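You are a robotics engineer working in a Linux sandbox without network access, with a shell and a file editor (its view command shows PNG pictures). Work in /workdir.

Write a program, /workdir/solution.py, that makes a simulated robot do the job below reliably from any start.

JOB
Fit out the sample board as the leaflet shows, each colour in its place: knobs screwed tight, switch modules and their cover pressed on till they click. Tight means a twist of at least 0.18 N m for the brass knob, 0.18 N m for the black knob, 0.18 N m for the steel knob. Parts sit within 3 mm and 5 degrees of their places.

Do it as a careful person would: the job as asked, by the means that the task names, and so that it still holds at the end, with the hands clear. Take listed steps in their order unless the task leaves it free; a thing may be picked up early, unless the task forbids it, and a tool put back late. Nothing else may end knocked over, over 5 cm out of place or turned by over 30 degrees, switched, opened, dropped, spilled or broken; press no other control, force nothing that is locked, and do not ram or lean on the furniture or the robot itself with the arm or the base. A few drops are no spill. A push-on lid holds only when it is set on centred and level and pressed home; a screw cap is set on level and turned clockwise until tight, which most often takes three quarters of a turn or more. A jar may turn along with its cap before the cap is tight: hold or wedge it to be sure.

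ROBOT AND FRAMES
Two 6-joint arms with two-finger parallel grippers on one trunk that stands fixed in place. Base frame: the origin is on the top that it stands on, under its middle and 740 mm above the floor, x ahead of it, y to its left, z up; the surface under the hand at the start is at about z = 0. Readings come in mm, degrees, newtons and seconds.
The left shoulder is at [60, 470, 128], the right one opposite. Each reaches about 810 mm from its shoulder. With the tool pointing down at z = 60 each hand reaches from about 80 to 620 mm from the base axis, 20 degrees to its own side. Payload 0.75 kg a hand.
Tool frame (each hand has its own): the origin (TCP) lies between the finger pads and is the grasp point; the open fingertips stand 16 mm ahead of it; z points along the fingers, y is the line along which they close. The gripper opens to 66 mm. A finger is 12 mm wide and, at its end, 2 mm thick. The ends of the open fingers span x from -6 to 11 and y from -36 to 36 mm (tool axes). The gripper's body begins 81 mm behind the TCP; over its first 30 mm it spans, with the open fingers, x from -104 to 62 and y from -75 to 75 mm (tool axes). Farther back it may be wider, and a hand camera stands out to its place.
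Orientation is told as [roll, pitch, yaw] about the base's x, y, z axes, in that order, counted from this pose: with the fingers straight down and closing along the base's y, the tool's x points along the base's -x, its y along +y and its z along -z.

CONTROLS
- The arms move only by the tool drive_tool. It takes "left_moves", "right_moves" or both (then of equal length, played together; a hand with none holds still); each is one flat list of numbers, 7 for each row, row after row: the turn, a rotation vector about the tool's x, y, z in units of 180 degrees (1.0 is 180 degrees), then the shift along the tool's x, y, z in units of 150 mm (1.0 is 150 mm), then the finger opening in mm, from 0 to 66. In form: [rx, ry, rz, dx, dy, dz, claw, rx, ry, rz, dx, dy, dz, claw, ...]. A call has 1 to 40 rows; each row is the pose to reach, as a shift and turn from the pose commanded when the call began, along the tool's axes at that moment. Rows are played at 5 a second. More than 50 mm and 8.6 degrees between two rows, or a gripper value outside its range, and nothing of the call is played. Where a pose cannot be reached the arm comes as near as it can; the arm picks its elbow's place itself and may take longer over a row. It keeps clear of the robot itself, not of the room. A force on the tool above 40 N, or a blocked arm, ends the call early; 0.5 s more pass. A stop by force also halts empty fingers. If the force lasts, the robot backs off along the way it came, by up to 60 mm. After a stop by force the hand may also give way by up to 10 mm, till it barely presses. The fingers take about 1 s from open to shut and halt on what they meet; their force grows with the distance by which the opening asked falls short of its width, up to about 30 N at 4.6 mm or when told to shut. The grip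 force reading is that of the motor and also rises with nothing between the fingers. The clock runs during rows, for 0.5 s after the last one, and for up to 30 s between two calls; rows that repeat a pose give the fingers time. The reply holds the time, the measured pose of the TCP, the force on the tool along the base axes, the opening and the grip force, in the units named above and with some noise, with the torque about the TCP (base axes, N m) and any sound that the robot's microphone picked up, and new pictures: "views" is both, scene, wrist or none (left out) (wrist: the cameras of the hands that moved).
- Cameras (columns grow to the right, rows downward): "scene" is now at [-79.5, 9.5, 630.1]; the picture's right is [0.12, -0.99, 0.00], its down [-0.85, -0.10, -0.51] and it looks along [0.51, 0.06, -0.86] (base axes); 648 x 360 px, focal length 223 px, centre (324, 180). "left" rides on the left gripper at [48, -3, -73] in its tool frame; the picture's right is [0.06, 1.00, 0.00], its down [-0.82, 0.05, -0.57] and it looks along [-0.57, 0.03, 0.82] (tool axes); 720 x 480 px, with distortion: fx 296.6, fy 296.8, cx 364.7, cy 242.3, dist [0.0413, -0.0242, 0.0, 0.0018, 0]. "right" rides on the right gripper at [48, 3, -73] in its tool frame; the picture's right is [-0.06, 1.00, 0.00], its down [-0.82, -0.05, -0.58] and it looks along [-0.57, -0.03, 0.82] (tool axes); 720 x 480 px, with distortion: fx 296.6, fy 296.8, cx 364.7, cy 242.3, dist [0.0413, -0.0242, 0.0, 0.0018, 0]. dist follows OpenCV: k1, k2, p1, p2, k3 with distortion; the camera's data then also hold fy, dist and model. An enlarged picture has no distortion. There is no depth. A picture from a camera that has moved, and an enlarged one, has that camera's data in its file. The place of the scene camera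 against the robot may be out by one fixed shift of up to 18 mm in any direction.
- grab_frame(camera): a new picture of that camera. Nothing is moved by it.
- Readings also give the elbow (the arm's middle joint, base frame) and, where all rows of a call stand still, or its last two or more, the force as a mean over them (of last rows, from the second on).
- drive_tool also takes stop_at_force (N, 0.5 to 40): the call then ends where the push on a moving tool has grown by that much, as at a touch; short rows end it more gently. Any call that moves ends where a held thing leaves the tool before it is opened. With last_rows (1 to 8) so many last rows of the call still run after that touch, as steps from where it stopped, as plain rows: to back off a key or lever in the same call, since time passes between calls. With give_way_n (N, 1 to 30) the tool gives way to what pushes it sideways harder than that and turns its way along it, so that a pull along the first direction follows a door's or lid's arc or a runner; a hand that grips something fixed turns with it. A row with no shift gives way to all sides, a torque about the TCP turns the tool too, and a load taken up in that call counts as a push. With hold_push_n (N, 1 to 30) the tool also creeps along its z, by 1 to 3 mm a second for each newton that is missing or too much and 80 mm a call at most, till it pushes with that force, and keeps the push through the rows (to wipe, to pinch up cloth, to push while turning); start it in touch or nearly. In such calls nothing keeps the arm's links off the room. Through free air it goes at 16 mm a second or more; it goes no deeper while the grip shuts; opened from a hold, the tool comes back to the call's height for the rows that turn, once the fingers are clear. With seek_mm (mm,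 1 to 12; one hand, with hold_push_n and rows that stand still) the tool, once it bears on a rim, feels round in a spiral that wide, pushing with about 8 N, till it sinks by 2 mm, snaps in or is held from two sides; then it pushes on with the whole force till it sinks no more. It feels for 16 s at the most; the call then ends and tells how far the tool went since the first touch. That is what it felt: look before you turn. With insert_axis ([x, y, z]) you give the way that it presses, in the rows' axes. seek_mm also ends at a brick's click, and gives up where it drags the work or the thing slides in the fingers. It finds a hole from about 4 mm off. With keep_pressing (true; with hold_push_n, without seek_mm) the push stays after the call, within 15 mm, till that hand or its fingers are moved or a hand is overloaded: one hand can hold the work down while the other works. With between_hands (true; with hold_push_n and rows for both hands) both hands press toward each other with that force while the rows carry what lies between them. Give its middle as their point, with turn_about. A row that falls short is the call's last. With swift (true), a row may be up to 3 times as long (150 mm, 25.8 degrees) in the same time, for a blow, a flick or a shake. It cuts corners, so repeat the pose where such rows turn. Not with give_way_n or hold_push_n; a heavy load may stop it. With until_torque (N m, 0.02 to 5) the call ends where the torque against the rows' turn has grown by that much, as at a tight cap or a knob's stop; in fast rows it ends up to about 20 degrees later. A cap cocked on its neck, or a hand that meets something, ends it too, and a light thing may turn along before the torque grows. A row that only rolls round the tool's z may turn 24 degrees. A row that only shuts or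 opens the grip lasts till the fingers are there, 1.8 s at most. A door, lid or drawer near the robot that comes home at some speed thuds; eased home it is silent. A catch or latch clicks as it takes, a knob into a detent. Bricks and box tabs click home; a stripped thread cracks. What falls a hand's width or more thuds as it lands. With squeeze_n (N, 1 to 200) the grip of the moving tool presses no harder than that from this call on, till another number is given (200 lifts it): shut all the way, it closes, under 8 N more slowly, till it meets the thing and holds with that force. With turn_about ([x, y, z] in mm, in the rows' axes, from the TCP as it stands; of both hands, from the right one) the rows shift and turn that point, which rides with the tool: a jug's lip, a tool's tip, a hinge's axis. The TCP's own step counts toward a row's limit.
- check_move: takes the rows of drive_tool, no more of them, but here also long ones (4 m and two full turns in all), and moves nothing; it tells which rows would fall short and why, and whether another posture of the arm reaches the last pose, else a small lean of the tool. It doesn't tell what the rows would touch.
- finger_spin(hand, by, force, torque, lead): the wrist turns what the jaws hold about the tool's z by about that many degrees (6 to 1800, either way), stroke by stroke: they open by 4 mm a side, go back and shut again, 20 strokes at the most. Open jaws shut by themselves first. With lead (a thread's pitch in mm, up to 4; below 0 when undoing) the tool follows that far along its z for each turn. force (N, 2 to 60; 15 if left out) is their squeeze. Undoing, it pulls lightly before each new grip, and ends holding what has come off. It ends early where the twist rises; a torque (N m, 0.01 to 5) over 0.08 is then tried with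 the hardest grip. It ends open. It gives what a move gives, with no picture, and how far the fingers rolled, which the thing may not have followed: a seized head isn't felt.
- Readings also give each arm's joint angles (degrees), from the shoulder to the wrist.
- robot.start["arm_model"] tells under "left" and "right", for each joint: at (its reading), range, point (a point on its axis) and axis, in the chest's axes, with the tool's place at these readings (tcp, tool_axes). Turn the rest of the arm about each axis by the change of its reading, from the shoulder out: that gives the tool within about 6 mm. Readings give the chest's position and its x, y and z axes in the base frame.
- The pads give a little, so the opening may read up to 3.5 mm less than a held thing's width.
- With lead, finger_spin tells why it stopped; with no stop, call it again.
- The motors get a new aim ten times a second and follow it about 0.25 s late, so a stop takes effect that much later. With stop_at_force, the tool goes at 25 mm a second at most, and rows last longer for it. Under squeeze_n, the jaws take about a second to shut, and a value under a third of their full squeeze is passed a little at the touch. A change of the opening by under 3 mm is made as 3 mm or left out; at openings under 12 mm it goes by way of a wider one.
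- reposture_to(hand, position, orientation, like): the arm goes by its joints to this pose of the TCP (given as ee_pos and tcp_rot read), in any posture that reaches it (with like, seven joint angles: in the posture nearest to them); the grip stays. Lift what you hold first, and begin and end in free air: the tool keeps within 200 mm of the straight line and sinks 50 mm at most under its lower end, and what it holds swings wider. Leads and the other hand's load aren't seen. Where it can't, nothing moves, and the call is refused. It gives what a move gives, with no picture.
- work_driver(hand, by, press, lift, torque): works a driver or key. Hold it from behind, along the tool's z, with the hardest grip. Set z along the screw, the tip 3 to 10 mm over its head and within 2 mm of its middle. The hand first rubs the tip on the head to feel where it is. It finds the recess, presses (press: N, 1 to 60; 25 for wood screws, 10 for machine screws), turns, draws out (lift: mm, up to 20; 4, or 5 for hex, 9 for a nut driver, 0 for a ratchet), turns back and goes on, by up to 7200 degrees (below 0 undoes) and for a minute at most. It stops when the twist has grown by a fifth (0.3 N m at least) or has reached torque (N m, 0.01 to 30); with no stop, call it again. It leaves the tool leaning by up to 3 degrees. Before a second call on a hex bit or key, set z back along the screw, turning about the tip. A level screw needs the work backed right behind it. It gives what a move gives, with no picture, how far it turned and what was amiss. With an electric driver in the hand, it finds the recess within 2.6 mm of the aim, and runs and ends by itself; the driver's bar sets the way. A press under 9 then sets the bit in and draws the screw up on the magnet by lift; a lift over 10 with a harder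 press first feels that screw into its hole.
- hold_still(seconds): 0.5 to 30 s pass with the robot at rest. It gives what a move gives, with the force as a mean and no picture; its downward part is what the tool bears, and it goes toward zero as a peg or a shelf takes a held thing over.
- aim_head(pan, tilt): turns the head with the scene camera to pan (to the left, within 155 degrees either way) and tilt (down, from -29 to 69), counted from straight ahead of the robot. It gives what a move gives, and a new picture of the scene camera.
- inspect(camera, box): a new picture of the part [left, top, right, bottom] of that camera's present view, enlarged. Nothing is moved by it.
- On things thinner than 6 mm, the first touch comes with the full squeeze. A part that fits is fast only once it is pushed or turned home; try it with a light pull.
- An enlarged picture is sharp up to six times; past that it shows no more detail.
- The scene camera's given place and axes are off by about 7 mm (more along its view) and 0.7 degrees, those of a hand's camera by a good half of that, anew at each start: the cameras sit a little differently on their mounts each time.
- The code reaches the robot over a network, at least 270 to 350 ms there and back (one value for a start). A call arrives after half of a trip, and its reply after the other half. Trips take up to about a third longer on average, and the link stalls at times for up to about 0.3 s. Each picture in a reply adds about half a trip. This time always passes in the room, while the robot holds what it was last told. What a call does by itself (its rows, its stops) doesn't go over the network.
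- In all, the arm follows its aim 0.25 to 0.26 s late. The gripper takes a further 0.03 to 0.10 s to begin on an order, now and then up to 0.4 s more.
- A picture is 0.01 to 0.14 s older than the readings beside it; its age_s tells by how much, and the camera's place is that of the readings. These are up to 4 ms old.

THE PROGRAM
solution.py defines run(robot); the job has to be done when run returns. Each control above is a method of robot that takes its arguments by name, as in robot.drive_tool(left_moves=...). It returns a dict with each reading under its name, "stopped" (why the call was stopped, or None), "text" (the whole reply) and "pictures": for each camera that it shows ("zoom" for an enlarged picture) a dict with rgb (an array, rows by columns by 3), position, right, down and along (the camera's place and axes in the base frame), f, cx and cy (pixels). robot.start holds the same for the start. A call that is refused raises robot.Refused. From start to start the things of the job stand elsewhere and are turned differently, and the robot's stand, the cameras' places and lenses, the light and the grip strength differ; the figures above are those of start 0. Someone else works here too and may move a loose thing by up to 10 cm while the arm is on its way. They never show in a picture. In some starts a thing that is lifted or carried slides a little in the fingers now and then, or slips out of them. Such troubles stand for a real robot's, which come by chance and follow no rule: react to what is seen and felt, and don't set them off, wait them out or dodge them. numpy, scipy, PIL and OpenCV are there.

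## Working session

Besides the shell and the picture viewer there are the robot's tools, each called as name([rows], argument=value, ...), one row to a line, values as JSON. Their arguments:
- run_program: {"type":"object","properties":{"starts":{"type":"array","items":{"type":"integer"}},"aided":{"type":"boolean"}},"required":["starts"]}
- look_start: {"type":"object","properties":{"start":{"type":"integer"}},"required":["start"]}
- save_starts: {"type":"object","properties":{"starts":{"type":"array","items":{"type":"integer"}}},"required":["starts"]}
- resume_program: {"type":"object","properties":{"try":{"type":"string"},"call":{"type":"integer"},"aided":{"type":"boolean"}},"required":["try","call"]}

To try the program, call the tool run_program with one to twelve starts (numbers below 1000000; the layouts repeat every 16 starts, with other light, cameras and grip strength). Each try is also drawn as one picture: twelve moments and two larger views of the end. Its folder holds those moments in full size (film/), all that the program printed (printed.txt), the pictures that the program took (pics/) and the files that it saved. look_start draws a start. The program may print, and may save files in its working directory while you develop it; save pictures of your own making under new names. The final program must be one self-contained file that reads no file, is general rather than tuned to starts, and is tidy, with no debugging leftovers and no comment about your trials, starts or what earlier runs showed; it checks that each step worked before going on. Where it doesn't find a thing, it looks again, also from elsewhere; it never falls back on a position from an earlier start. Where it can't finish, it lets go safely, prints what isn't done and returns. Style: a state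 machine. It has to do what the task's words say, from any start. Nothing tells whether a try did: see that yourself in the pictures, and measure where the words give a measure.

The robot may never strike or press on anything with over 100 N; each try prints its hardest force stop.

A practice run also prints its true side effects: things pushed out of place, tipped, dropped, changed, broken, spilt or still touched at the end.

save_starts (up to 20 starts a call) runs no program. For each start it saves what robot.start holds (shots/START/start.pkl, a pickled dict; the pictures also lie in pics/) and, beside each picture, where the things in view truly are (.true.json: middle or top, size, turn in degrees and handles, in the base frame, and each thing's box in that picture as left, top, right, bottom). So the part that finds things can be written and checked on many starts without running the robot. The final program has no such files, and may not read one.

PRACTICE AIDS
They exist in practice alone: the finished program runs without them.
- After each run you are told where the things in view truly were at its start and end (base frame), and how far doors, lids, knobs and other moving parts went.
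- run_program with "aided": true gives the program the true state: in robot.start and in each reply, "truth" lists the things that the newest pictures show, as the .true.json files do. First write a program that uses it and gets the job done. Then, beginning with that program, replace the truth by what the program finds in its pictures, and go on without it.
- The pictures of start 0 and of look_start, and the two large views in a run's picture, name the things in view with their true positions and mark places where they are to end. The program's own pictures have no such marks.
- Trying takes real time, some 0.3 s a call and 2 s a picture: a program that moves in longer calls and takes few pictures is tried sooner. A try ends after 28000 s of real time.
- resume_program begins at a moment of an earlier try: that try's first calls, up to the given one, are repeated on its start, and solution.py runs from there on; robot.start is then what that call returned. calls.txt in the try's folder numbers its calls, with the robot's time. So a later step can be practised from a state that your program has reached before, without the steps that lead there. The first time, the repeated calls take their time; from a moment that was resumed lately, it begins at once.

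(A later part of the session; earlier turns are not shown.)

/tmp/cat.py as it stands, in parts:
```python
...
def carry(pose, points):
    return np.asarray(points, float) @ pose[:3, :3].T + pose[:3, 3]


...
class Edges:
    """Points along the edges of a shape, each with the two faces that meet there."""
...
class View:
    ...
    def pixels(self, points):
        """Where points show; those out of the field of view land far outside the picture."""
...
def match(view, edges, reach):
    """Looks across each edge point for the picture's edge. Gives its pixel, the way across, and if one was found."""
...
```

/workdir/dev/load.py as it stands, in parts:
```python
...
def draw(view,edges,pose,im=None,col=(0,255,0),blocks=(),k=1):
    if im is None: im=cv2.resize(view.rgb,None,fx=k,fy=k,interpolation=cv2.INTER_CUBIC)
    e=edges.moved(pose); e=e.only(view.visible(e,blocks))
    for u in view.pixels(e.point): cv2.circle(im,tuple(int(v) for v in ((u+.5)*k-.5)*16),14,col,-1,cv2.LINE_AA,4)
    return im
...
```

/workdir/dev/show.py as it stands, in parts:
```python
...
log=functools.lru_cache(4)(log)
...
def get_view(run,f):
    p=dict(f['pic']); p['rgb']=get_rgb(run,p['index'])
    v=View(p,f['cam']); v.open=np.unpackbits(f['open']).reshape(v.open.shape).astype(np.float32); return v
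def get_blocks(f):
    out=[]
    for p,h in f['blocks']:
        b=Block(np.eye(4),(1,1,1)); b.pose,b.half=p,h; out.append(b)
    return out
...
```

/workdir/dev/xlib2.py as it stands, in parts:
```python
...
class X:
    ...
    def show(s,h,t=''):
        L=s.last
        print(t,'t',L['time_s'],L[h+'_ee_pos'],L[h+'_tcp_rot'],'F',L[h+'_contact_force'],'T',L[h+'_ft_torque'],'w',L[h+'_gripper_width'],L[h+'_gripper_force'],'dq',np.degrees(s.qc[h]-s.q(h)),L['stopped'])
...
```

```bash
cd /workdir && ls runs | tail -12 | tr '\n' ' ' && grep -n "SETBACK\|STATE\|examined\|leads\|CHOOSE" runs/021_start33/trace.txt | awk '/blue door/{f=1} f' | cut -c1-170 | head -60
```

```text
021_start32 021_start33 021_start34 021_start35 021_start37 021_start38 021_start41 021_start42 021_start44 021_start45 021_start46 021_start47 244: 289   509 CHOOSE blue door left 2.12 0 (0 0) 66.00 False
245: 289   509 STATE approach blue door
249: 295   528 STATE take blue door
254: 301   538 STATE bring blue door
258: 304   546 STATE insert blue door
298: 343   654 SETBACK insert the blue door does not go in
299: 343   654 STATE recover blue door
300: 344   657 STATE set_down blue door
306: 353   673 STATE choose blue door
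307: 354   673 CHOOSE blue door left 0.02 0 (0 0) 66.00 False
308: 354   673 STATE approach blue door
312: 360   681 STATE take blue door
317: 366   691 STATE bring blue door
321: 369   696 STATE insert blue door
370: 417   827 SETBACK insert the blue door does not go in
371: 417   827 STATE recover blue door
372: 418   830 STATE set_down blue door
378: 427   848 STATE choose blue door
379: 428   848 CHOOSE blue door left 1.49 0 (0 0) 66.00 False
380: 428   848 STATE approach blue door
384: 434   856 STATE take blue door
390: 441   868 STATE bring blue door
394: 444   876 STATE insert blue door
431: 480   977 SETBACK insert the blue door does not go in
432: 480   977 STATE recover blue door
433: 481   979 STATE set_down blue door
439: 490   998 STATE choose blue door
440: 491   998 CHOOSE blue door left 1.96 0 (0 0) 66.00 False
441: 491   998 STATE approach blue door
445: 497  1006 STATE take blue door
451: 504  1018 STATE bring blue door
455: 507  1026 STATE insert blue door
491: 542  1126 SETBACK insert the blue door does not go in
492: 542  1126 STATE recover blue door
493: 543  1129 STATE set_down blue door
499: 552  1152 STATE choose blue door
500: 553  1152 CHOOSE blue door left 2.99 0 (0 0) 66.00 False
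501: 553  1152 STATE approach blue door
505: 559  1160 STATE take blue door
510: 565  1170 STATE bring blue door
514: 568  1179 STATE insert blue door
548: 601  1273 SETBACK insert the blue door does not go in
549: 601  1273 STATE recover blue door
550: 602  1276 STATE set_down blue door
555: 611  1293 STATE choose blue door
556: 612  1293 CHOOSE blue door left 0.01 0 (0 0) 66.00 False
557: 612  1293 STATE approach blue door
561: 618  1301 STATE take blue door
566: 624  1311 STATE bring blue door
570: 627  1317 STATE insert blue door
605: 661  1412 SETBACK insert the blue door does not go in
606: 661  1412 STATE recover blue door
607: 662  1415 STATE set_down blue door
612: 671  1433 STATE choose blue door
613: 672  1433 CHOOSE blue door left 1.50 0 (0 0) 66.00 False
614: 672  1433 STATE approach blue door
618: 678  1441 STATE take blue door
623: 684  1451 STATE bring blue door
627: 687  1458 STATE insert blue door
662: 721  1557 SETBACK insert the blue door does not go in
```

```bash
cd /workdir && sed -n 244,298p runs/021_start33/trace.txt | cut -c1-190; cd dev; python3 show.py 021_start33 304 307 320 324
```

```text
 289   509 CHOOSE blue door left 2.12 0 (0 0) 66.00 False
 289   509 STATE approach blue door
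 289   509   travel left short -20.35 1 None None
 292   524   see blue door [1.22 -0.10 2.38 -0.01 -0.02 0.24] 0.93 0.93 114
 295   528   see blue door [-0.23 -0.12 -0.26 0.02 -0.05 0.04] 0.95 0.94 110
 295   528 STATE take blue door
 296   531    settle 0 [0.14 1.02 0.65 -0.11 -0.05 0.23] [-0.26 0.14 -0.02 0.12 -0.05 -0.11]
 297   533    settle 0 [0.61 -0.14 -0.15 0.23 -0.06 -0.16] [0.18 -0.11 0.11 -0.32 0.01 0.23]
 298   535   grip 55.10 32.80
 301   538   held change [0.34 -0.02 -0.25 -0.08 -0.05 -0.16] 0.93 0.86 98
 301   538 STATE bring blue door
 301   538   travel left short -2.02 2 0 0
 304   546   held change [0.01 -0.01 -0.08 -0.03 -0.07 -0.01] 0.92 0.90 97
 304   546   board [-2.56 -0.21 -0.05 -0.11 0.17 -0.06] 0.98 51 [0.54 0.24 0.53 0.16 0.17 0.19]
 304   546 STATE insert blue door
 307   550   held change [0.00 -0.04 -0.04 -0.13 -0.02 0.01] 0.89 0.88 93
 307   550   board [-0.36 1.22 1.39 0.19 0.08 0.29] 0.95 58 [0.39 0.09 0.15 0.10 0.14 0.12]
 307   550    settle 0 [-0.20 -0.24 0.60 0.22 0.01 -0.45] [0.11 -0.08 0.25 -0.16 -0.33 -0.29]
 308   553   lower 44.35 miss [-1.17 -0.13 0.01 0.07 0.22 0.12] [1.40 -1.30 5.00]
 309   556   lower 44.40 miss [-0.37 -0.04 0.00 -0.11 0.01 0.13] [-1.30 1.10 9.80]
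 310   557   circle 0.00 height 44.37 miss [-0.27 -0.24 0.00 -0.02 0.12 0.13] [-2.50 1.50 3.10]
 311   563   circle 1.20 height 44.29 miss [-0.65 0.29 0.00 -0.19 0.10 -0.27] [4.10 -1.80 2.50]
 312   569   circle 2.00 height 44.24 miss [0.02 -0.08 -0.00 0.02 -0.19 -0.38] [1.60 -2.50 3.00]
 313   574   circle 3.00 height 44.23 miss [0.15 0.29 -0.00 -0.41 -0.00 0.34] [2.60 -1.60 3.60]
 316   578   held change [-0.15 -0.01 0.02 -0.04 1.05 0.02] 0.92 0.90 97
 316   578   board [-1.00 -0.56 -0.47 0.01 0.04 -0.05] 0.98 46 [0.52 0.23 0.50 0.16 0.17 0.19]
 316   578    settle 0 [0.96 0.66 2.83 -0.08 1.21 0.30] [-0.56 -0.46 1.34 0.93 -1.71 -0.57]
 317   580    settle 1 [-0.80 0.45 -0.71 -0.08 -0.06 0.35] [0.02 0.19 -0.45 0.01 0.36 0.36]
 318   582    settle 2 [-0.60 0.40 0.09 0.05 -0.07 -0.25] [0.05 0.15 -0.23 -0.09 0.09 -0.17]
 319   584    settle 3 [0.59 0.10 -0.02 0.08 -0.08 -0.65] [-0.01 -0.06 0.10 -0.11 -0.03 -0.62]
 320   586    settle 4 [0.57 0.74 -0.05 0.14 0.04 0.05] [-0.08 -0.08 0.11 -0.08 -0.16 -0.00]
 321   587    settle 5 [0.37 0.64 0.05 0.13 0.04 0.15] [-0.06 -0.05 0.10 -0.07 -0.17 0.12]
 322   589    settle 6 [0.17 0.64 0.16 0.13 0.04 0.15] [-0.04 -0.02 0.06 -0.07 -0.16 0.14]
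 323   591   lower 44.78 miss [0.17 0.01 -0.00 0.12 -0.15 0.22] [1.00 -0.10 5.40]
 324   594   lower 44.71 miss [0.45 -0.31 -0.00 0.02 -0.25 0.22] [-1.50 2.00 10.90]
 325   595   circle 0.00 height 44.59 miss [0.68 -0.04 -0.00 -0.25 -0.08 -0.17] [2.10 -0.40 7.90]
 326   601   circle 1.20 height 44.30 miss [0.17 0.29 -0.00 0.14 -0.25 -0.18] [2.60 -1.80 1.70]
 327   607   circle 2.00 height 44.21 miss [0.60 0.08 -0.00 -0.07 0.23 0.13] [3.10 -1.40 2.30]
 328   612   circle 3.00 height 44.41 miss [1.28 0.30 -0.01 0.04 -0.25 0.12] [3.80 -2.10 3.50]
 331   616   held change [-0.23 -0.01 -0.05 -0.00 1.25 0.06] 0.92 0.91 98
 331   616   board [0.57 -0.22 -0.81 -0.11 -0.02 -0.06] 0.98 61 [0.39 0.09 0.15 0.10 0.14 0.12]
 331   616    settle 0 [-1.21 -0.72 3.30 0.06 1.00 0.16] [-0.14 -0.26 1.11 0.70 -1.62 -0.25]
 332   618    settle 1 [0.52 0.86 -0.09 0.19 -0.07 0.01] [-0.03 -0.02 0.02 -0.20 -0.07 0.05]
 333   620    settle 2 [-0.19 -0.51 0.04 0.09 -0.18 -0.09] [0.15 0.01 -0.02 -0.20 0.07 0.14]
 334   622   lower 45.53 miss [-0.08 -1.65 -0.00 -0.23 -0.08 0.09] [-0.20 -0.20 7.50]
 335   625   lower 44.49 miss [0.62 -1.47 -0.01 -0.42 -0.29 0.18] [1.10 0.30 10.40]
 336   627   circle 0.00 height 44.33 miss [0.73 -1.65 -0.01 -0.33 -0.09 0.19] [-0.90 0.80 3.40]
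 337   632   circle 1.20 height 44.48 miss [0.28 0.16 -0.00 0.10 0.02 -0.41] [3.40 -2.20 2.40]
 338   638   circle 2.00 height 44.38 miss [1.26 -0.36 -0.01 -0.28 -0.30 -0.52] [2.50 -2.70 2.50]
 339   644   circle 3.00 height 43.07 miss [3.63 1.81 -0.02 0.10 -0.37 0.08] [6.40 -3.40 1.40]
 340   646   lower 39.23 miss [4.20 0.97 -0.03 -0.20 -0.58 0.26] [2.50 -2.00 -0.60]
 341   649   lower 35.63 miss [4.10 0.86 -0.03 -0.41 -0.58 0.34] [3.70 -1.00 0.40]
 342   652   lower 31.66 miss [4.02 1.34 -0.03 -0.61 -0.68 0.41] [3.00 0.30 1.40]
 343   654   lower 30.34 miss [4.11 1.02 -0.03 -0.52 -0.67 0.51] [3.20 -1.10 4.40]
 343   654 SETBACK insert the blue door does not go inTraceback (most recent call last):
  File "/workdir/dev/show.py", line 26, in <module>
    if im is None: im=get_rgb(run,[c for c in L['calls'] if c['n']==n][0]['pics'][0]['index'])
                                  ~~~~~~~~~~~~~~~~~~~~~~~~~~~~~~~~~~~~~~~~~~~~~~~^^^
IndexError: list index out of range
```

```bash
cd /workdir/dev; python3 show.py 021_start33 295 304 307 331; grep -n "lower\|circle" ../runs/021_start33/trace.txt | awk -F: '$1>320 && $1<720' | grep -B1 -A1 "lower 3[0-9]\|lower 2" | cut -c1-110 | head -50
```

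```text
343: 391   760   circle 3.00 height 39.57 miss [4.12 0.79 -0.03 0.30 -0.20 0.34] [8.40 -5.10 -3.80]
344: 392   763   lower 37.18 miss [3.79 0.54 -0.03 -0.20 -0.61 0.39] [4.10 -1.30 -0.10]
345: 393   765   lower 33.08 miss [3.92 1.12 -0.04 -0.29 -0.61 0.27] [3.60 -0.10 0.90]
346: 394   768   lower 29.30 miss [3.90 0.79 -0.04 -0.49 -0.72 0.14] [4.10 0.30 2.70]
347: 395   770   lower 28.89 miss [3.90 0.57 -0.04 -0.39 -0.71 0.14] [3.20 -1.60 4.90]
357: 405   788   lower 45.25 miss [1.13 1.62 -0.01 0.20 0.01 -0.25] [-0.80 1.10 10.20]
--
361: 409   800   lower 40.27 miss [3.71 1.24 -0.04 -0.41 -0.40 0.26] [2.00 -1.20 1.60]
362: 410   803   lower 36.88 miss [3.59 0.98 -0.04 -0.42 -0.49 0.34] [3.20 0.30 1.20]
363: 411   806   lower 32.55 miss [4.01 1.06 -0.04 -0.53 -0.39 0.42] [4.00 -1.70 0.80]
364: 412   808   lower 29.91 miss [3.73 1.25 -0.03 -0.45 -0.28 0.52] [2.90 -0.70 1.80]
365: 413   811   lower 27.06 miss [3.67 1.12 -0.04 -0.23 -0.65 0.11] [1.20 -1.50 2.10]
366: 414   813   lower 25.71 miss [3.84 0.68 -0.05 -0.43 -0.86 0.08] [3.10 0.20 4.00]
367: 415   819   circle 2.00 height 24.66 miss [4.10 0.46 -0.03 -0.14 -0.26 0.13] [7.20 -4.50 -0.50]
368: 416   821   lower 24.19 miss [4.29 0.34 -0.04 -0.25 -0.36 0.21] [2.90 -0.70 8.40]
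369: 417   827   circle 3.00 height 24.51 miss [4.28 0.53 -0.04 -0.24 -0.46 0.11] [7.70 -5.30 0.50]
--
690: 753  1645   lower 43.37 miss [-0.88 -1.22 0.07 0.09 0.19 -0.12] [0.80 -0.50 0.40]
691: 754  1648   lower 38.05 miss [0.03 -0.04 0.07 0.10 0.19 -0.25] [0.30 -0.60 1.10]
692: 755  1650   lower 32.49 miss [-0.73 -0.80 0.04 0.06 0.11 0.23] [0.30 0.20 0.90]
693: 756  1653   lower 26.97 miss [0.47 0.18 0.04 0.07 0.11 0.10] [0.00 -0.70 -0.30]
694: 757  1656   lower 20.65 miss [-0.18 -0.16 0.04 0.07 0.11 -0.13] [1.10 0.20 7.00]
695: 758  1657   circle 0 height 20.78 miss [-0.29 -0.08 -0.04 -0.12 -0.09 -0.23] [2.20 -2.30 5.10]
```

View /tmp/show.png

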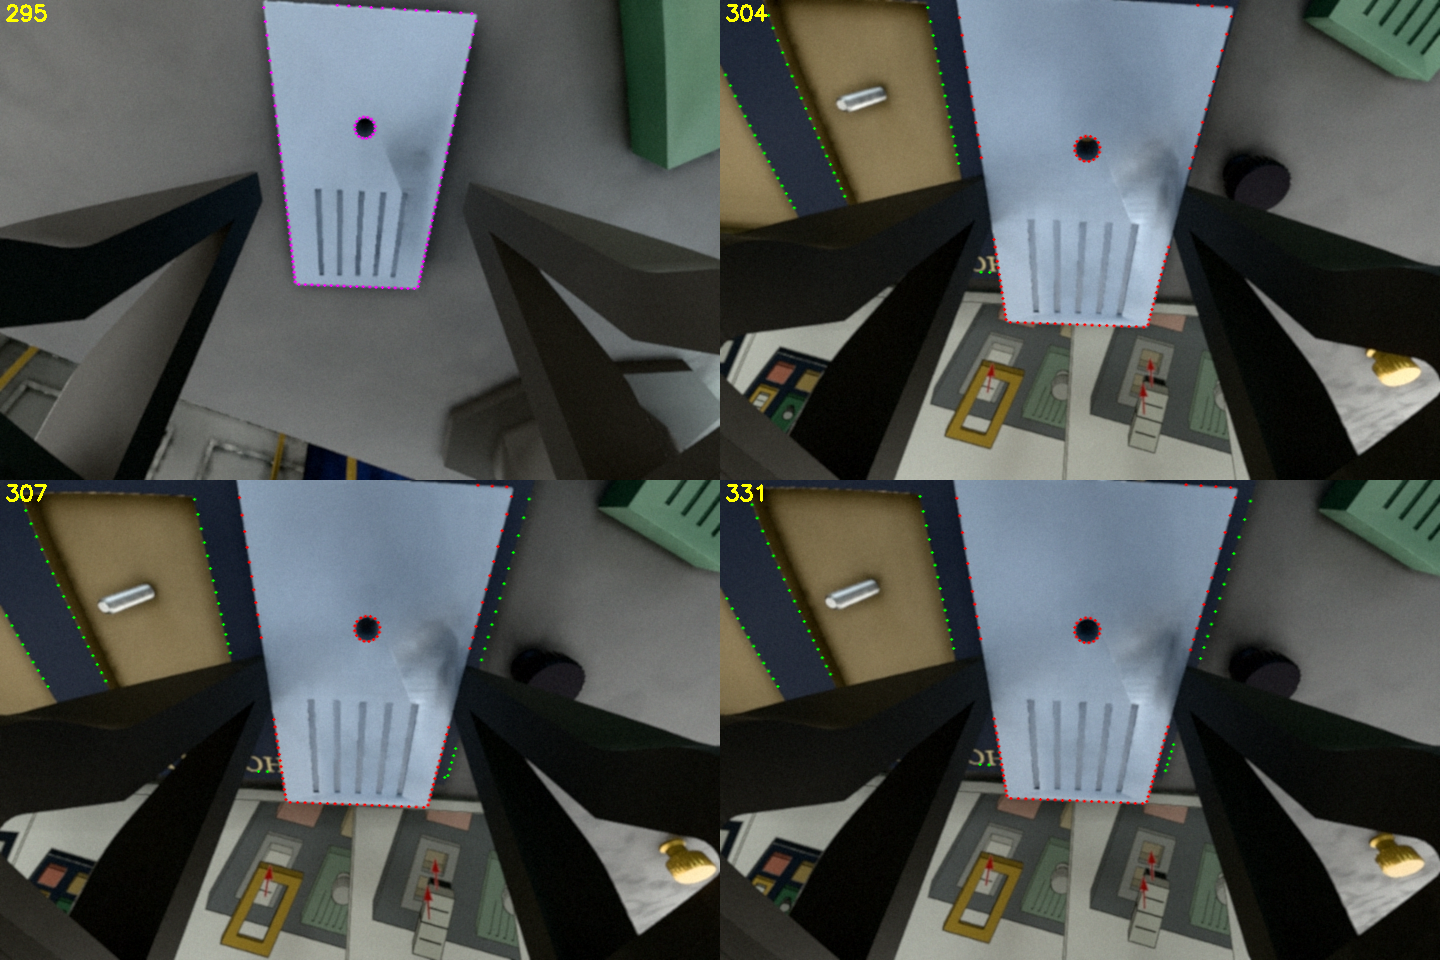

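```bash
cd /workdir/dev; cat > s1.py <<'E'
import sys,glob,re,collections,numpy as np
np.set_printoptions(precision=2,suppress=True,linewidth=200)
D=collections.defaultdict(list)
for d in sorted(glob.glob(f'/workdir/runs/{sys.argv[1]}*/trace.txt')):
    st=None
    for l in open(d):
        m=re.match(r'\s*\d+\s+\d+ STATE (\w+) (.*)',l)
        if m: st=(m.group(2),m.group(1))
        m=re.match(r'\s*(\d+)\s+\d+\s+board \[(.*?)\] (\S+) (\d+) \[(.*?)\]',l)
        if m: D[st].append(np.r_[np.array(m.group(2).split(),float),float(m.group(3)),int(m.group(4)),np.array(m.group(5).split(),float)])
for k,v in D.items():
    v=np.array(v)
    if k[1] in('bring','insert','check'): print(k[0][:12].ljust(12),k[1].ljust(7),len(v),'rms',np.sqrt((v[:,:3]**2).mean(0)),'max',np.abs(v[:,:3]).max(0),'sup',v[:,6].min(),'n',v[:,7].min(),'spread',v[:,8:11].max(0))
E
python3 s1.py 021
```

```text
marble sampl bring   12 rms [0.52 0.25 0.54] max [1.64 0.68 0.97] sup 0.7 n 140.0 spread [0.1  0.08 0.16]
marble sampl insert  12 rms [0.21 0.12 0.21] max [0.43 0.23 0.44] sup 0.67 n 137.0 spread [0.09 0.08 0.14]
marble sampl check   12 rms [0.4  0.22 0.29] max [0.77 0.47 0.45] sup 0.68 n 209.0 spread [0.08 0.09 0.17]
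granite samp bring   12 rms [0.33 0.32 0.32] max [0.63 0.65 0.71] sup 0.68 n 239.0 spread [0.05 0.08 0.08]
granite samp insert  12 rms [0.22 0.19 0.19] max [0.4  0.32 0.34] sup 0.74 n 221.0 spread [0.05 0.08 0.09]
granite samp check   12 rms [0.29 0.12 0.29] max [0.62 0.3  0.7 ] sup 0.77 n 346.0 spread [0.06 0.08 0.08]
limestone sa bring   12 rms [0.34 0.25 0.26] max [0.6  0.5  0.46] sup 0.79 n 256.0 spread [0.05 0.08 0.11]
limestone sa insert  12 rms [0.14 0.16 0.16] max [0.3  0.24 0.3 ] sup 0.74 n 240.0 spread [0.05 0.08 0.09]
limestone sa check   12 rms [0.31 0.15 0.25] max [0.76 0.23 0.42] sup 0.81 n 397.0 spread [0.06 0.08 0.08]
terrazzo sam bring   12 rms [0.36 0.38 0.28] max [0.73 0.7  0.43] sup 0.89 n 317.0 spread [0.08 0.08 0.14]
terrazzo sam insert  12 rms [0.17 0.18 0.1 ] max [0.38 0.36 0.21] sup 0.89 n 313.0 spread [0.06 0.08 0.12]
terrazzo sam check   12 rms [0.41 0.31 0.21] max [0.74 0.63 0.43] sup 0.82 n 391.0 spread [0.08 0.08 0.16]
blue door    bring   21 rms [1.38 0.55 0.42] max [4.82 1.3  0.9 ] sup 0.83 n 47.0 spread [0.8  0.25 0.54]
blue door    insert  39 rms [0.47 0.33 0.36] max [1.46 1.22 1.39] sup 0.88 n 42.0 spread [0.57 0.24 0.51]
blue door    check   12 rms [0.3  0.21 0.42] max [0.5  0.43 0.78] sup 0.6 n 102.0 spread [0.11 0.1  0.16]
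white door   bring   12 rms [0.51 0.47 0.24] max [1.1  1.15 0.46] sup 0.82 n 124.0 spread [0.18 0.12 0.07]
white door   insert  12 rms [0.19 0.26 0.19] max [0.4  0.47 0.33] sup 0.71 n 85.0 spread [0.16 0.12 0.08]
white door   check   12 rms [0.28 0.23 0.29] max [0.67 0.41 0.6 ] sup 0.64 n 175.0 spread [0.1  0.1  0.07]
green door   bring   13 rms [0.6  0.62 0.48] max [1.19 1.53 1.18] sup 0.69 n 163.0 spread [0.16 0.1  0.11]
green door   insert  13 rms [0.4  0.43 0.36] max [1.12 1.21 0.99] sup 0.87 n 183.0 spread [0.11 0.07 0.09]
green door   check   12 rms [0.3  0.13 0.36] max [0.63 0.3  0.66] sup 0.67 n 223.0 spread [0.09 0.07 0.11]
brass knob   bring   12 rms [0.67 0.49 0.47] max [1.63 1.08 0.82] sup 0.85 n 183.0 spread [0.2  0.12 0.18]
brass knob   insert  13 rms [0.25 0.19 0.18] max [0.49 0.39 0.31] sup 0.79 n 177.0 spread [0.14 0.11 0.15]
brass knob   check   24 rms [0.89 0.42 0.39] max [2.39 1.11 1.02] sup 0.74 n 300.0 spread [0.2  0.12 0.21]
black knob   bring   13 rms [0.35 0.35 0.25] max [0.81 0.57 0.48] sup 0.86 n 260.0 spread [0.07 0.12 0.09]
black knob   insert  15 rms [0.21 0.17 0.17] max [0.47 0.36 0.36] sup 0.82 n 217.0 spread [0.06 0.14 0.1 ]
black knob   check   27 rms [0.32 0.34 0.4 ] max [0.97 0.89 0.85] sup 0.78 n 386.0 spread [0.13 0.12 0.12]
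steel knob   bring   10 rms [0.43 0.35 0.28] max [0.72 0.75 0.6 ] sup 0.93 n 309.0 spread [0.14 0.09 0.1 ]
steel knob   insert  12 rms [0.23 0.11 0.17] max [0.42 0.25 0.41] sup 0.9 n 284.0 spread [0.13 0.09 0.09]
steel knob   check   19 rms [0.45 0.4  0.38] max [1.52 1.36 1.38] sup 0.83 n 389.0 spread [0.12 0.1  0.11]
far switch m bring   8 rms [0.41 0.53 0.75] max [0.72 1.06 1.15] sup 0.98 n 137.0 spread [0.1  0.06 0.17]
far switch m insert  8 rms [0.22 0.19 0.24] max [0.46 0.31 0.41] sup 0.98 n 130.0 spread [0.09 0.07 0.16]
far switch m check   18 rms [0.42 0.26 0.28] max [1.33 0.62 0.65] sup 0.64 n 225.0 spread [0.14 0.08 0.2 ]
near switch  bring   8 rms [0.2  0.32 0.36] max [0.27 0.55 0.62] sup 0.91 n 175.0 spread [0.09 0.06 0.15]
near switch  insert  8 rms [0.15 0.2  0.28] max [0.22 0.35 0.48] sup 0.87 n 157.0 spread [0.09 0.06 0.14]
near switch  check   18 rms [0.34 0.21 0.3 ] max [0.54 0.42 0.63] sup 0.84 n 277.0 spread [0.13 0.09 0.19]
switch cover bring   8 rms [0.54 0.19 0.63] max [0.92 0.32 0.83] sup 0.96 n 232.0 spread [0.25 0.18 0.36]
switch cover insert  8 rms [0.24 0.26 0.17] max [0.41 0.57 0.34] sup 0.93 n 139.0 spread [0.19 0.11 0.14]
switch cover check   16 rms [0.32 0.19 0.3 ] max [0.68 0.4  0.51] sup 0.73 n 298.0 spread [0.15 0.09 0.19]
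```

```bash
cd /workdir; grep -n "SETBACK\|STATE\|examined\|leads\|CHOOSE\|sits\|fallen" runs/021_start33/trace.txt | awk '/black knob/{f=1} f' | cut -c1-170 | head -70
```

```text
865:1011  2211 CHOOSE black knob left 0.85 320 (0 0) 43.00 False
866:1011  2211 STATE approach black knob
870:1017  2229 STATE take black knob
875:1023  2241 STATE bring black knob
879:1026  2250 STATE insert black knob
892:1043  2287 STATE check black knob
894:1045  2289   sits black knob [-0.62 0.18 -3.24 -0.10 -0.08 0.15] 1.00 1.00 58
895:1045  2289 STATE screw black knob
935:1109  2476 STATE tighten black knob
940:1128  2512 STATE check black knob
942:1130  2514   sits black knob [0.65 0.15 -2.67 -0.06 0.25 -0.05] 1.00 1.00 58
943:1130  2514 SETBACK check the black knob does not sit in its place
944:1130  2514 STATE recover black knob
945:1134  2522 STATE choose black knob
946:1134  2522 STATE search black knob
950:1147  2528   leads [410.00 76.00] [350.00 78.00] [382.14 72.34] [358.00 164.00] [272.00 166.00]
951:1147  2528 STATE examine black knob
955:1156  2559      fallen 0 [385.72 74.49 38.09] 10 1.00 0.73 232 -9.19
956:1156  2559      fallen 0 [387.30 70.09 38.02] 14 0.99 0.69 229 -9.67
957:1156  2559      fallen 0 [380.98 74.64 38.28] 7 0.99 0.82 229 -6.57
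958:1156  2559      fallen 0 [384.87 71.30 37.43] 7 1.00 0.93 231 -4.16
959:1156  2559      fallen 90 [395.32 62.46 45.71] 49 0.95 0.94 219 0.93
960:1156  2559      fallen 90 [397.77 65.67 45.76] 51 0.93 0.91 216 0.47
961:1156  2559      fallen 90 [396.69 63.20 46.91] 53 0.92 0.92 214 0.98
962:1156  2559      fallen 90 [397.63 63.99 47.17] 54 0.92 0.91 214 0.96
963:1156  2559      fallen 73 [391.27 61.79 43.36] 40 0.98 0.98 228 -0.17
964:1156  2559      fallen 73 [393.32 63.86 43.11] 40 0.98 0.98 228 -0.50
965:1156  2559      fallen 73 [388.05 59.74 42.84] 39 0.93 0.92 215 -0.68
966:1156  2559      fallen 73 [394.36 61.97 45.04] 47 0.97 0.96 224 0.74
967:1156  2559      fallen 180 [381.39 71.84 81.17] 177 0.96 0.49 221 15.62
968:1156  2559      fallen 180 [379.35 72.13 80.26] 171 0.93 0.52 215 13.95
969:1156  2559      fallen 180 [379.40 73.47 76.63] 169 0.67 0.38 154 10.08
970:1156  2559      fallen 180 [377.53 72.54 78.24] 165 0.83 0.50 192 11.45
971:1156  2559   examined [379.00 72.07 59.00] -> [386.79 69.01 53.09] yaw 140.78 tilt 39.79 0.98 0.98 228
972:1156  2559 STATE choose black knob
973:1157  2559 CHOOSE black knob left 2.13 180 (0 0) 43.00 False
974:1157  2559 STATE approach black knob
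977:1160  2572 STATE choose black knob
978:1161  2572 CHOOSE black knob left 1.59 180 (0 0) 43.00 False
979:1161  2572 STATE approach black knob
982:1164  2579 STATE choose black knob
983:1165  2579 CHOOSE black knob left 1.18 180 (0 0) 43.00 False
984:1165  2579 STATE approach black knob
988:1171  2590 STATE take black knob
993:1177  2605 STATE bring black knob
996:1178  2608 SETBACK bring the left arm was stopped: stopped in row 5 (left hand): the held thing left the tool; the commanded pose is now the measured one
997:1178  2608 STATE recover black knob
998:1181  2614 STATE choose black knob
999:1181  2614 STATE search black knob
1004:1194  2620   leads [408.00 90.00] [434.00 134.00] [405.15 89.15] [436.00 50.00] [352.00 86.00]
1005:1194  2620 STATE examine black knob
1009:1203  2652      fallen 0 [379.26 86.44 38.27] 1 1.00 0.99 231 -0.86
1010:1203  2652      fallen 0 [381.36 89.36 38.63] 10 1.00 0.77 231 -8.00
1011:1203  2652      fallen 0 [379.88 88.00 38.14] 5 0.99 0.98 229 -1.52
1012:1203  2652      fallen 0 [381.35 84.08 37.93] 7 0.99 0.93 230 -3.94
1013:1203  2652      fallen 90 [392.03 75.61 46.58] 50 0.94 0.93 219 1.52
1014:1203  2652      fallen 90 [395.59 80.83 46.42] 52 0.92 0.90 214 0.87
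1015:1203  2652      fallen 90 [394.87 78.29 47.13] 54 0.92 0.91 214 0.95
1016:1203  2652      fallen 90 [395.55 80.81 46.37] 52 0.93 0.91 216 0.88
1017:1203  2652      fallen 73 [392.35 78.45 44.38] 44 0.96 0.95 222 0.47
1018:1203  2652      fallen 73 [390.31 75.93 44.64] 44 0.95 0.94 221 0.71
1019:1203  2652      fallen 73 [388.04 76.00 43.34] 39 0.97 0.96 224 -0.14
1020:1203  2652      fallen 73 [390.24 79.09 42.82] 37 0.98 0.97 227 -0.49
1021:1203  2652      fallen 180 [378.71 88.93 81.29] 172 0.92 0.47 216 15.06
1022:1203  2652      fallen 180 [381.77 88.47 76.37] 175 0.71 0.35 167 10.54
1023:1203  2652      fallen 180 [379.80 92.27 80.02] 163 0.93 0.53 215 13.09
1024:1203  2652      fallen 180 [375.39 85.05 81.07] 170 0.96 0.54 223 14.58
1025:1203  2652   examined [375.55 84.94 61.00] -> [379.24 86.21 51.26] yaw 7.15 tilt 1.05 1.00 0.99 231
1026:1203  2652 STATE choose black knob
1027:1203  2652 STATE revisit black knob
```

```bash
cd /workdir; for k in black brass steel; do echo $k; grep -h "sits $k knob" runs/021*/trace.txt | awk '{gsub(/[\[\]]/,""); printf "(%s %s %s|%s) ", $6,$7,$8,$12} END{print ""}'; done; cd dev; python3 - <<'E'
from show import *
ims=[]
for run,n in (('021_start33',1130),('021_start33',1045)):
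    L=log(run); f=[f for f in L['fits'] if f['n']==n and f['tag']=='part'][0]; v=get_view(run,f); k=4
    v.rgb=(255*(v.rgb/255.)**.5).astype(np.uint8)
    im=draw(v,Edges(**f['edges']),f['pose'],None,(255,0,255),get_blocks(f),k); c=(v.pixels(carry(f['pose'],[[0,0,15]]))[0]*k).astype(int)
    ims.append(im[c[1]-260:c[1]+260,c[0]-300:c[0]+300])
cv2.imwrite('/tmp/show.png',np.hstack(ims)[...,::-1])
E
```

```text
black
(-0.19 0.23 -2.31|1.00) (0.35 -0.05 -2.00|0.97) (-0.55 -0.12 -0.72|0.98) (-0.56 -0.13 -0.73|0.98) (-0.62 0.18 -3.24|1.00) (0.65 0.15 -2.67|1.00) (0.78 -0.10 -7.67|1.00) (0.84 -0.07 -7.61|1.00) (-0.24 0.01 -1.74|1.00) (0.17 -0.08 -1.60|0.97) (-0.34 0.09 -0.68|0.95) (-0.39 0.18 -2.23|1.00) (0.21 -0.23 -2.02|1.00) (-0.14 -0.07 -1.42|1.00) (0.35 0.14 -1.27|0.98) (-0.24 -0.02 -0.30|0.98) (-0.16 0.09 -1.81|1.00) (0.26 -0.11 -1.59|1.00) (-0.48 -0.32 -0.67|0.97) (-0.05 -0.04 -1.57|1.00) (0.07 -0.03 -1.35|1.00) (-0.53 -0.53 -0.76|1.00) (-0.33 0.67 -3.37|1.00) (0.86 -0.05 -2.57|0.98) (-0.24 0.05 -1.87|1.00) (0.40 0.03 -1.76|1.00) (-0.13 -0.05 -1.78|1.00) (0.17 -0.15 -1.54|1.00) (-0.62 -0.32 -0.70|0.97) (-0.30 -0.09 -2.18|1.00) (0.01 0.73 -2.30|0.98) (0.05 0.41 -1.87|1.00) (-0.30 -0.06 -0.32|0.98) (-0.30 -0.03 -0.32|0.98) (-0.27 0.18 -2.00|1.00) (0.50 -0.04 -1.99|0.98) (-0.38 0.01 -0.64|1.00) 
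brass
(0.10 0.30 0.07|0.80) (0.18 -0.16 -0.16|0.92) (0.16 -0.12 0.11|0.97) (0.15 -0.12 0.11|0.97) (0.26 -0.26 1.08|0.76) (-0.64 -0.25 0.10|0.95) (0.17 0.09 0.49|0.88) (0.27 0.02 -0.44|0.93) (0.34 -0.13 0.33|0.95) (0.26 0.03 1.11|0.81) (0.02 -0.17 -0.58|0.95) (0.29 0.19 0.52|0.80) (-0.19 -0.27 0.95|0.93) (0.29 -0.10 0.45|0.89) (0.24 0.19 0.49|0.73) (0.10 -0.16 -0.38|0.92) (0.23 -0.38 0.07|0.97) (-0.08 -0.25 1.13|0.85) (0.11 -0.06 -0.56|0.97) (0.19 -0.34 0.11|0.89) (0.21 -0.08 0.45|0.80) (0.36 -0.10 -0.39|0.97) (-0.07 0.32 0.14|0.88) (0.40 -0.20 -0.28|0.92) (0.17 -0.30 1.26|0.81) (0.21 -0.25 -0.56|0.97) (0.08 -0.10 0.01|0.98) (0.31 0.14 0.35|0.86) (0.23 -0.07 -0.03|0.93) (0.21 -0.23 0.15|0.98) (0.20 -0.26 0.11|0.98) (0.48 0.05 1.05|0.83) (-0.70 -0.07 1.16|0.76) (0.17 -0.09 0.05|0.94) 
steel
(-0.09 0.16 -1.03|0.92) (-0.04 0.09 -0.02|0.97) (-0.14 0.10 -0.07|0.98) (-0.14 0.19 -0.07|0.98) (-0.55 0.47 1.20|0.81) (-0.10 -0.26 0.19|0.77) (0.12 0.17 0.23|1.00) (-0.12 0.18 -0.90|0.95) (-0.22 0.43 1.38|0.72) (-0.09 -0.53 -0.03|0.98) (1.46 -0.17 3.16|0.83) (0.30 -0.19 -1.99|0.82) (-0.12 -0.81 1.82|0.78) (-0.19 -0.34 -0.10|1.00) (0.25 -0.05 -0.44|0.80) (-0.20 -0.38 -0.05|0.93) (0.05 0.13 0.19|1.00) (-0.10 0.12 0.27|0.73) (-0.60 -0.79 1.29|0.76) (-0.15 0.27 -1.31|0.98) (-0.14 0.33 -0.08|1.00) (-0.21 -0.11 -0.33|1.00) (-0.25 -0.34 -1.98|0.93) (-0.65 -0.35 0.30|0.80) (0.09 -0.01 0.19|1.00) (0.08 -0.02 0.19|1.00) (0.62 -0.04 0.52|0.81) (-0.03 0.37 0.41|0.86) (0.12 -0.16 0.15|0.97) 
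```

View /tmp/show.png

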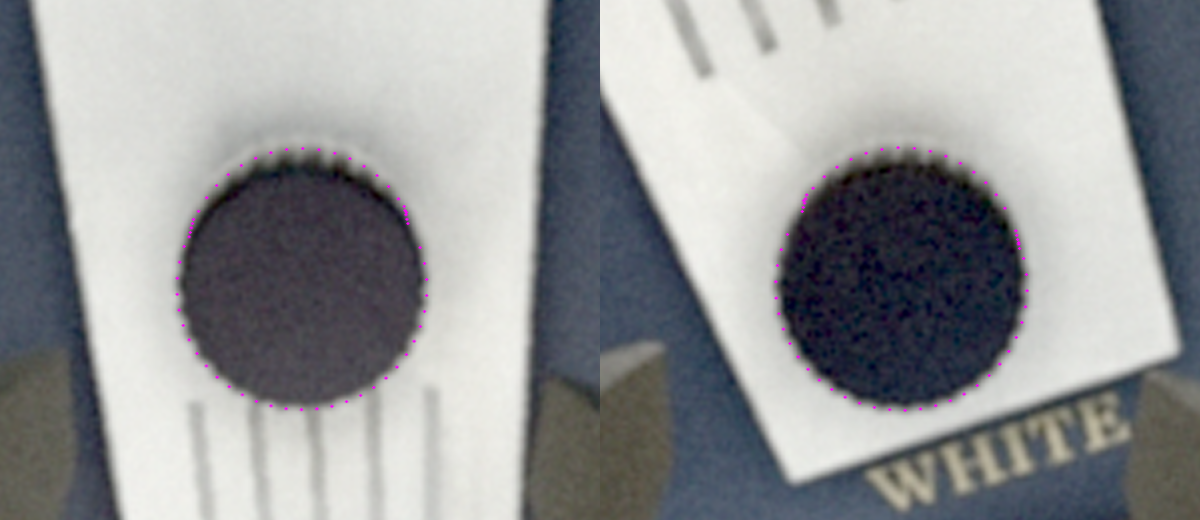

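```bash
cd /workdir; ctx(){ n=$(grep -n "SETBACK $2" runs/021_start$1/trace.txt | head -1 | cut -d: -f1); echo "=== $1 $2"; sed -n "$((n-$3)),$((n+$4))p" runs/021_start$1/trace.txt | cut -c1-175; }; ctx 37 insert 12 6; ctx 38 screw 26 8; ctx 46 approach 6 5; ctx 46 screw 8 4
```

```text
=== 37 insert
 409   688 STATE bring green door
 409   688   travel left short -1.73 3 0 0
 412   695   held change [0.03 0.04 -0.09 0.03 -0.04 -0.01] 0.97 0.90 114
 412   695   board [0.28 -0.36 0.00 0.03 -0.07 0.03] 0.86 240 [0.05 0.07 0.09 0.06 0.11 0.03]
 412   695 STATE insert green door
 415   698   held change [-0.01 0.03 0.00 0.07 -0.01 -0.02] 0.97 0.92 115
 415   698   board [0.78 -0.80 0.08 0.02 0.05 0.03] 0.87 226 [0.04 0.07 0.08 0.06 0.10 0.03]
 415   698    settle 0 [-0.37 0.66 0.84 0.03 0.13 0.04] [-0.04 0.32 -0.47 0.09 0.05 0.01]
 416   701    settle 1 [0.38 -0.13 -13.93 0.32 0.25 -0.04] [-0.03 0.36 -3.42 0.02 2.65 -0.03]
 417   702    settle 2 [0.18 -0.55 0.60 -0.26 -0.18 0.04] [0.01 0.79 -1.45 0.01 0.97 0.06]
 418   705   lower 46.92 miss [-0.50 -0.26 0.00 -0.17 -0.07 -0.05] [1.50 -2.90 0.40]
 419   707   lower 51.78 miss [-0.60 -0.15 0.00 -0.56 -0.29 -0.06] [-1.50 2.70 -1.20]
 419   707 SETBACK insert a pose is out of the left hand's reach
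 419   707 STATE recover green door
 420   709 STATE set_down green door
 420   709   travel left short -7.15 1 None None
 423   713   held change [-0.14 -0.03 -0.17 -0.04 0.47 0.07] 0.98 0.97 116
 423   713   board [-0.69 1.57 -0.24 0.06 -0.02 -0.04] 0.96 365 [0.06 0.11 0.10 0.06 0.05 0.03]
 424   715    settle 0 [0.29 0.64 -6.59 0.63 0.34 0.06] [-0.07 -0.86 0.26 0.03 -0.12 -0.02]
=== 38 screw
 805  1527    settle 2 [0.65 -2.76 2.56 -0.54 -0.36 0.12] [0.10 -0.07 0.62 -0.00 0.10 0.22]
 806  1528    settle 3 [-1.74 1.45 0.48 0.23 0.19 0.12] [0.05 0.43 -0.72 0.03 0.00 0.17]
 807  1530    settle 4 [-0.22 0.03 0.47 0.13 0.08 0.23] [0.02 -0.20 0.47 -0.00 -0.42 0.25]
 809  1540   stroke 149.71 0.08 [1.04 0.10 -0.54] [2.30 -3.60 6.30]
 812  1546    settle 0 [0.95 -0.77 4.66 -0.34 -0.13 -0.87] [-0.07 0.05 0.80 0.08 -0.50 -0.93]
 813  1548    settle 1 [-0.16 0.66 -4.43 0.23 0.19 0.21] [-0.04 -0.20 -0.46 0.03 0.37 0.17]
 814  1549    settle 2 [-0.76 0.87 2.67 0.23 0.19 0.13] [0.00 -0.02 0.54 0.03 -0.82 0.14]
 815  1551    settle 3 [0.17 -0.74 3.27 -0.25 -0.14 0.13] [0.02 0.16 0.33 0.02 -0.19 0.14]
 816  1552    settle 4 [0.71 -1.62 1.36 -0.44 -0.25 0.12] [0.02 0.10 0.07 0.04 0.34 0.13]
 817  1554    settle 5 [-0.63 -0.66 -0.03 -0.05 -0.13 0.02] [0.12 0.10 -0.20 -0.08 0.21 0.13]
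 817  1554    settle 0 [-0.63 -0.66 -0.03 -0.05 -0.13 0.02] [0.12 0.10 -0.20 -0.08 0.21 0.13]
 819  1565   stroke 148.87 0.05 [-0.54 0.79 -1.02] [0.20 0.00 1.30]
 822  1584    settle 0 [-1.47 2.03 -3.71 0.64 0.23 -0.98] [0.08 -0.03 -0.66 -0.18 0.02 -0.91]
 823  1597    settle 1 [1.13 1.28 -2.13 0.04 -0.02 0.11] [-0.15 0.14 -0.68 -0.04 0.51 -0.04]
 824  1602    settle 2 [0.03 0.48 -1.03 0.04 -0.02 0.01] [-0.01 0.12 -0.43 -0.04 0.28 -0.00]
 826  1656   stroke 149.04 0.05 [1.04 -0.10 -1.53] [-1.70 1.50 0.80]
 829  1718    settle 0 [0.84 -0.60 2.47 0.06 -0.11 -0.66] [0.01 -0.41 1.26 -0.13 -0.84 -0.65]
 830  1719    settle 1 [0.85 -1.59 1.26 -0.15 -0.13 -0.07] [0.03 -0.45 1.09 -0.03 -0.45 -0.04]
 831  1721    settle 2 [-0.85 1.32 0.08 -0.06 -0.03 0.00] [-0.01 0.74 -1.40 0.01 0.72 -0.00]
 832  1723    settle 3 [-0.01 0.35 1.97 -0.25 -0.14 0.01] [-0.03 0.58 -0.73 0.02 0.43 -0.02]
 833  1725    settle 4 [0.27 -1.24 0.36 -0.25 -0.14 0.02] [0.04 -0.03 0.12 0.02 0.19 0.05]
 834  1726    settle 5 [-2.78 2.89 -4.92 0.99 0.75 0.03] [0.04 -0.36 -0.26 0.07 -0.62 0.08]
 834  1726    settle 0 [-2.78 2.89 -4.92 0.99 0.75 0.03] [0.04 -0.36 -0.26 0.07 -0.62 0.08]
 835  1728    settle 1 [2.44 -3.22 4.16 -0.92 -0.59 0.12] [-0.03 0.07 0.66 0.03 0.37 0.09]
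 836  1730    settle 2 [-0.56 0.95 -5.43 0.23 0.19 0.10] [-0.02 -0.02 -1.00 0.03 0.72 0.08]
 837  1732    settle 3 [-0.81 1.24 -3.53 0.42 0.31 0.12] [-0.01 -0.22 -0.26 0.02 -0.04 0.11]
 837  1732 SETBACK screw the fingers do not get down beside the knob
 837  1732 STATE recover steel knob
 841  1740   travel left short -17.58 1 None None
 849  1746 survey board still [-0.00 0.19 0.50 -0.11 0.12 0.03] 0.79
 849  1746 STATE choose steel knob
 849  1746 STATE revisit steel knob
 849  1746   travel right short -20.07 1 None None
 850  1759 STATE check steel knob
 852  1760   board [0.27 -0.10 -0.06 0.14 0.09 0.12] 0.92 692 [0.08 0.05 0.10 0.06 0.07 0.03]
=== 46 approach
 390   693   refused right 11.38 0 (0 0)
 391   693   refused right 17.38 0 (0 0)
 392   693 CHOOSE white door right 20.77 0 (0 0) 66.00 False
 392   693 STATE approach white door
 392   693   travel right short -18.45 1 None None
 395   703   see white door [0.82 -0.39 1.02 -7.40 0.64 0.10] 0.66 0.64 89
 395   703 SETBACK approach a pose is out of the right hand's reach
 395   703 STATE recover white door
 399   710 STATE choose white door
 399   710   travel right short -54.62 1 None None
 401   717 CHOOSE white door left 20.60 0 (0 0) 66.00 [286.25 -24.19 41.00 0.00 0.00 0.00]
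 401   717 STATE approach white door
=== 46 screw
 687  1289   lower 44.52 miss [0.47 0.08 0.01 -0.14 0.18 -0.05] [-5.80 7.90 4.40]
 688  1291   circle 0.00 height 44.62 miss [0.18 0.38 0.01 -0.14 0.18 -0.05] [0.40 0.20 -1.80]
 690  1299   pull 1.50 44.33 0.05 0.07 [-3.20 7.20 -1.60]
 691  1301   pull 3.00 44.33 0.13 0.07 [5.40 -5.90 -2.40]
 695  1308 STATE check black knob
 697  1309   board [-0.42 0.27 -0.17 0.06 0.11 0.25] 0.91 558 [0.08 0.08 0.08 0.05 0.07 0.03]
 697  1309   sits black knob [-0.30 -0.09 -2.18 0.10 -0.03 0.01] 1.00 1.00 58
 697  1309 STATE screw black knob
 697  1309 SETBACK screw a pose is out of the left hand's reach
 697  1309 STATE recover black knob
 701  1316   travel left short -73.00 1 None None
 709  1324 survey board still [-0.47 0.50 0.52 0.06 0.01 -0.06] 0.75
 709  1324 STATE choose black knob
```

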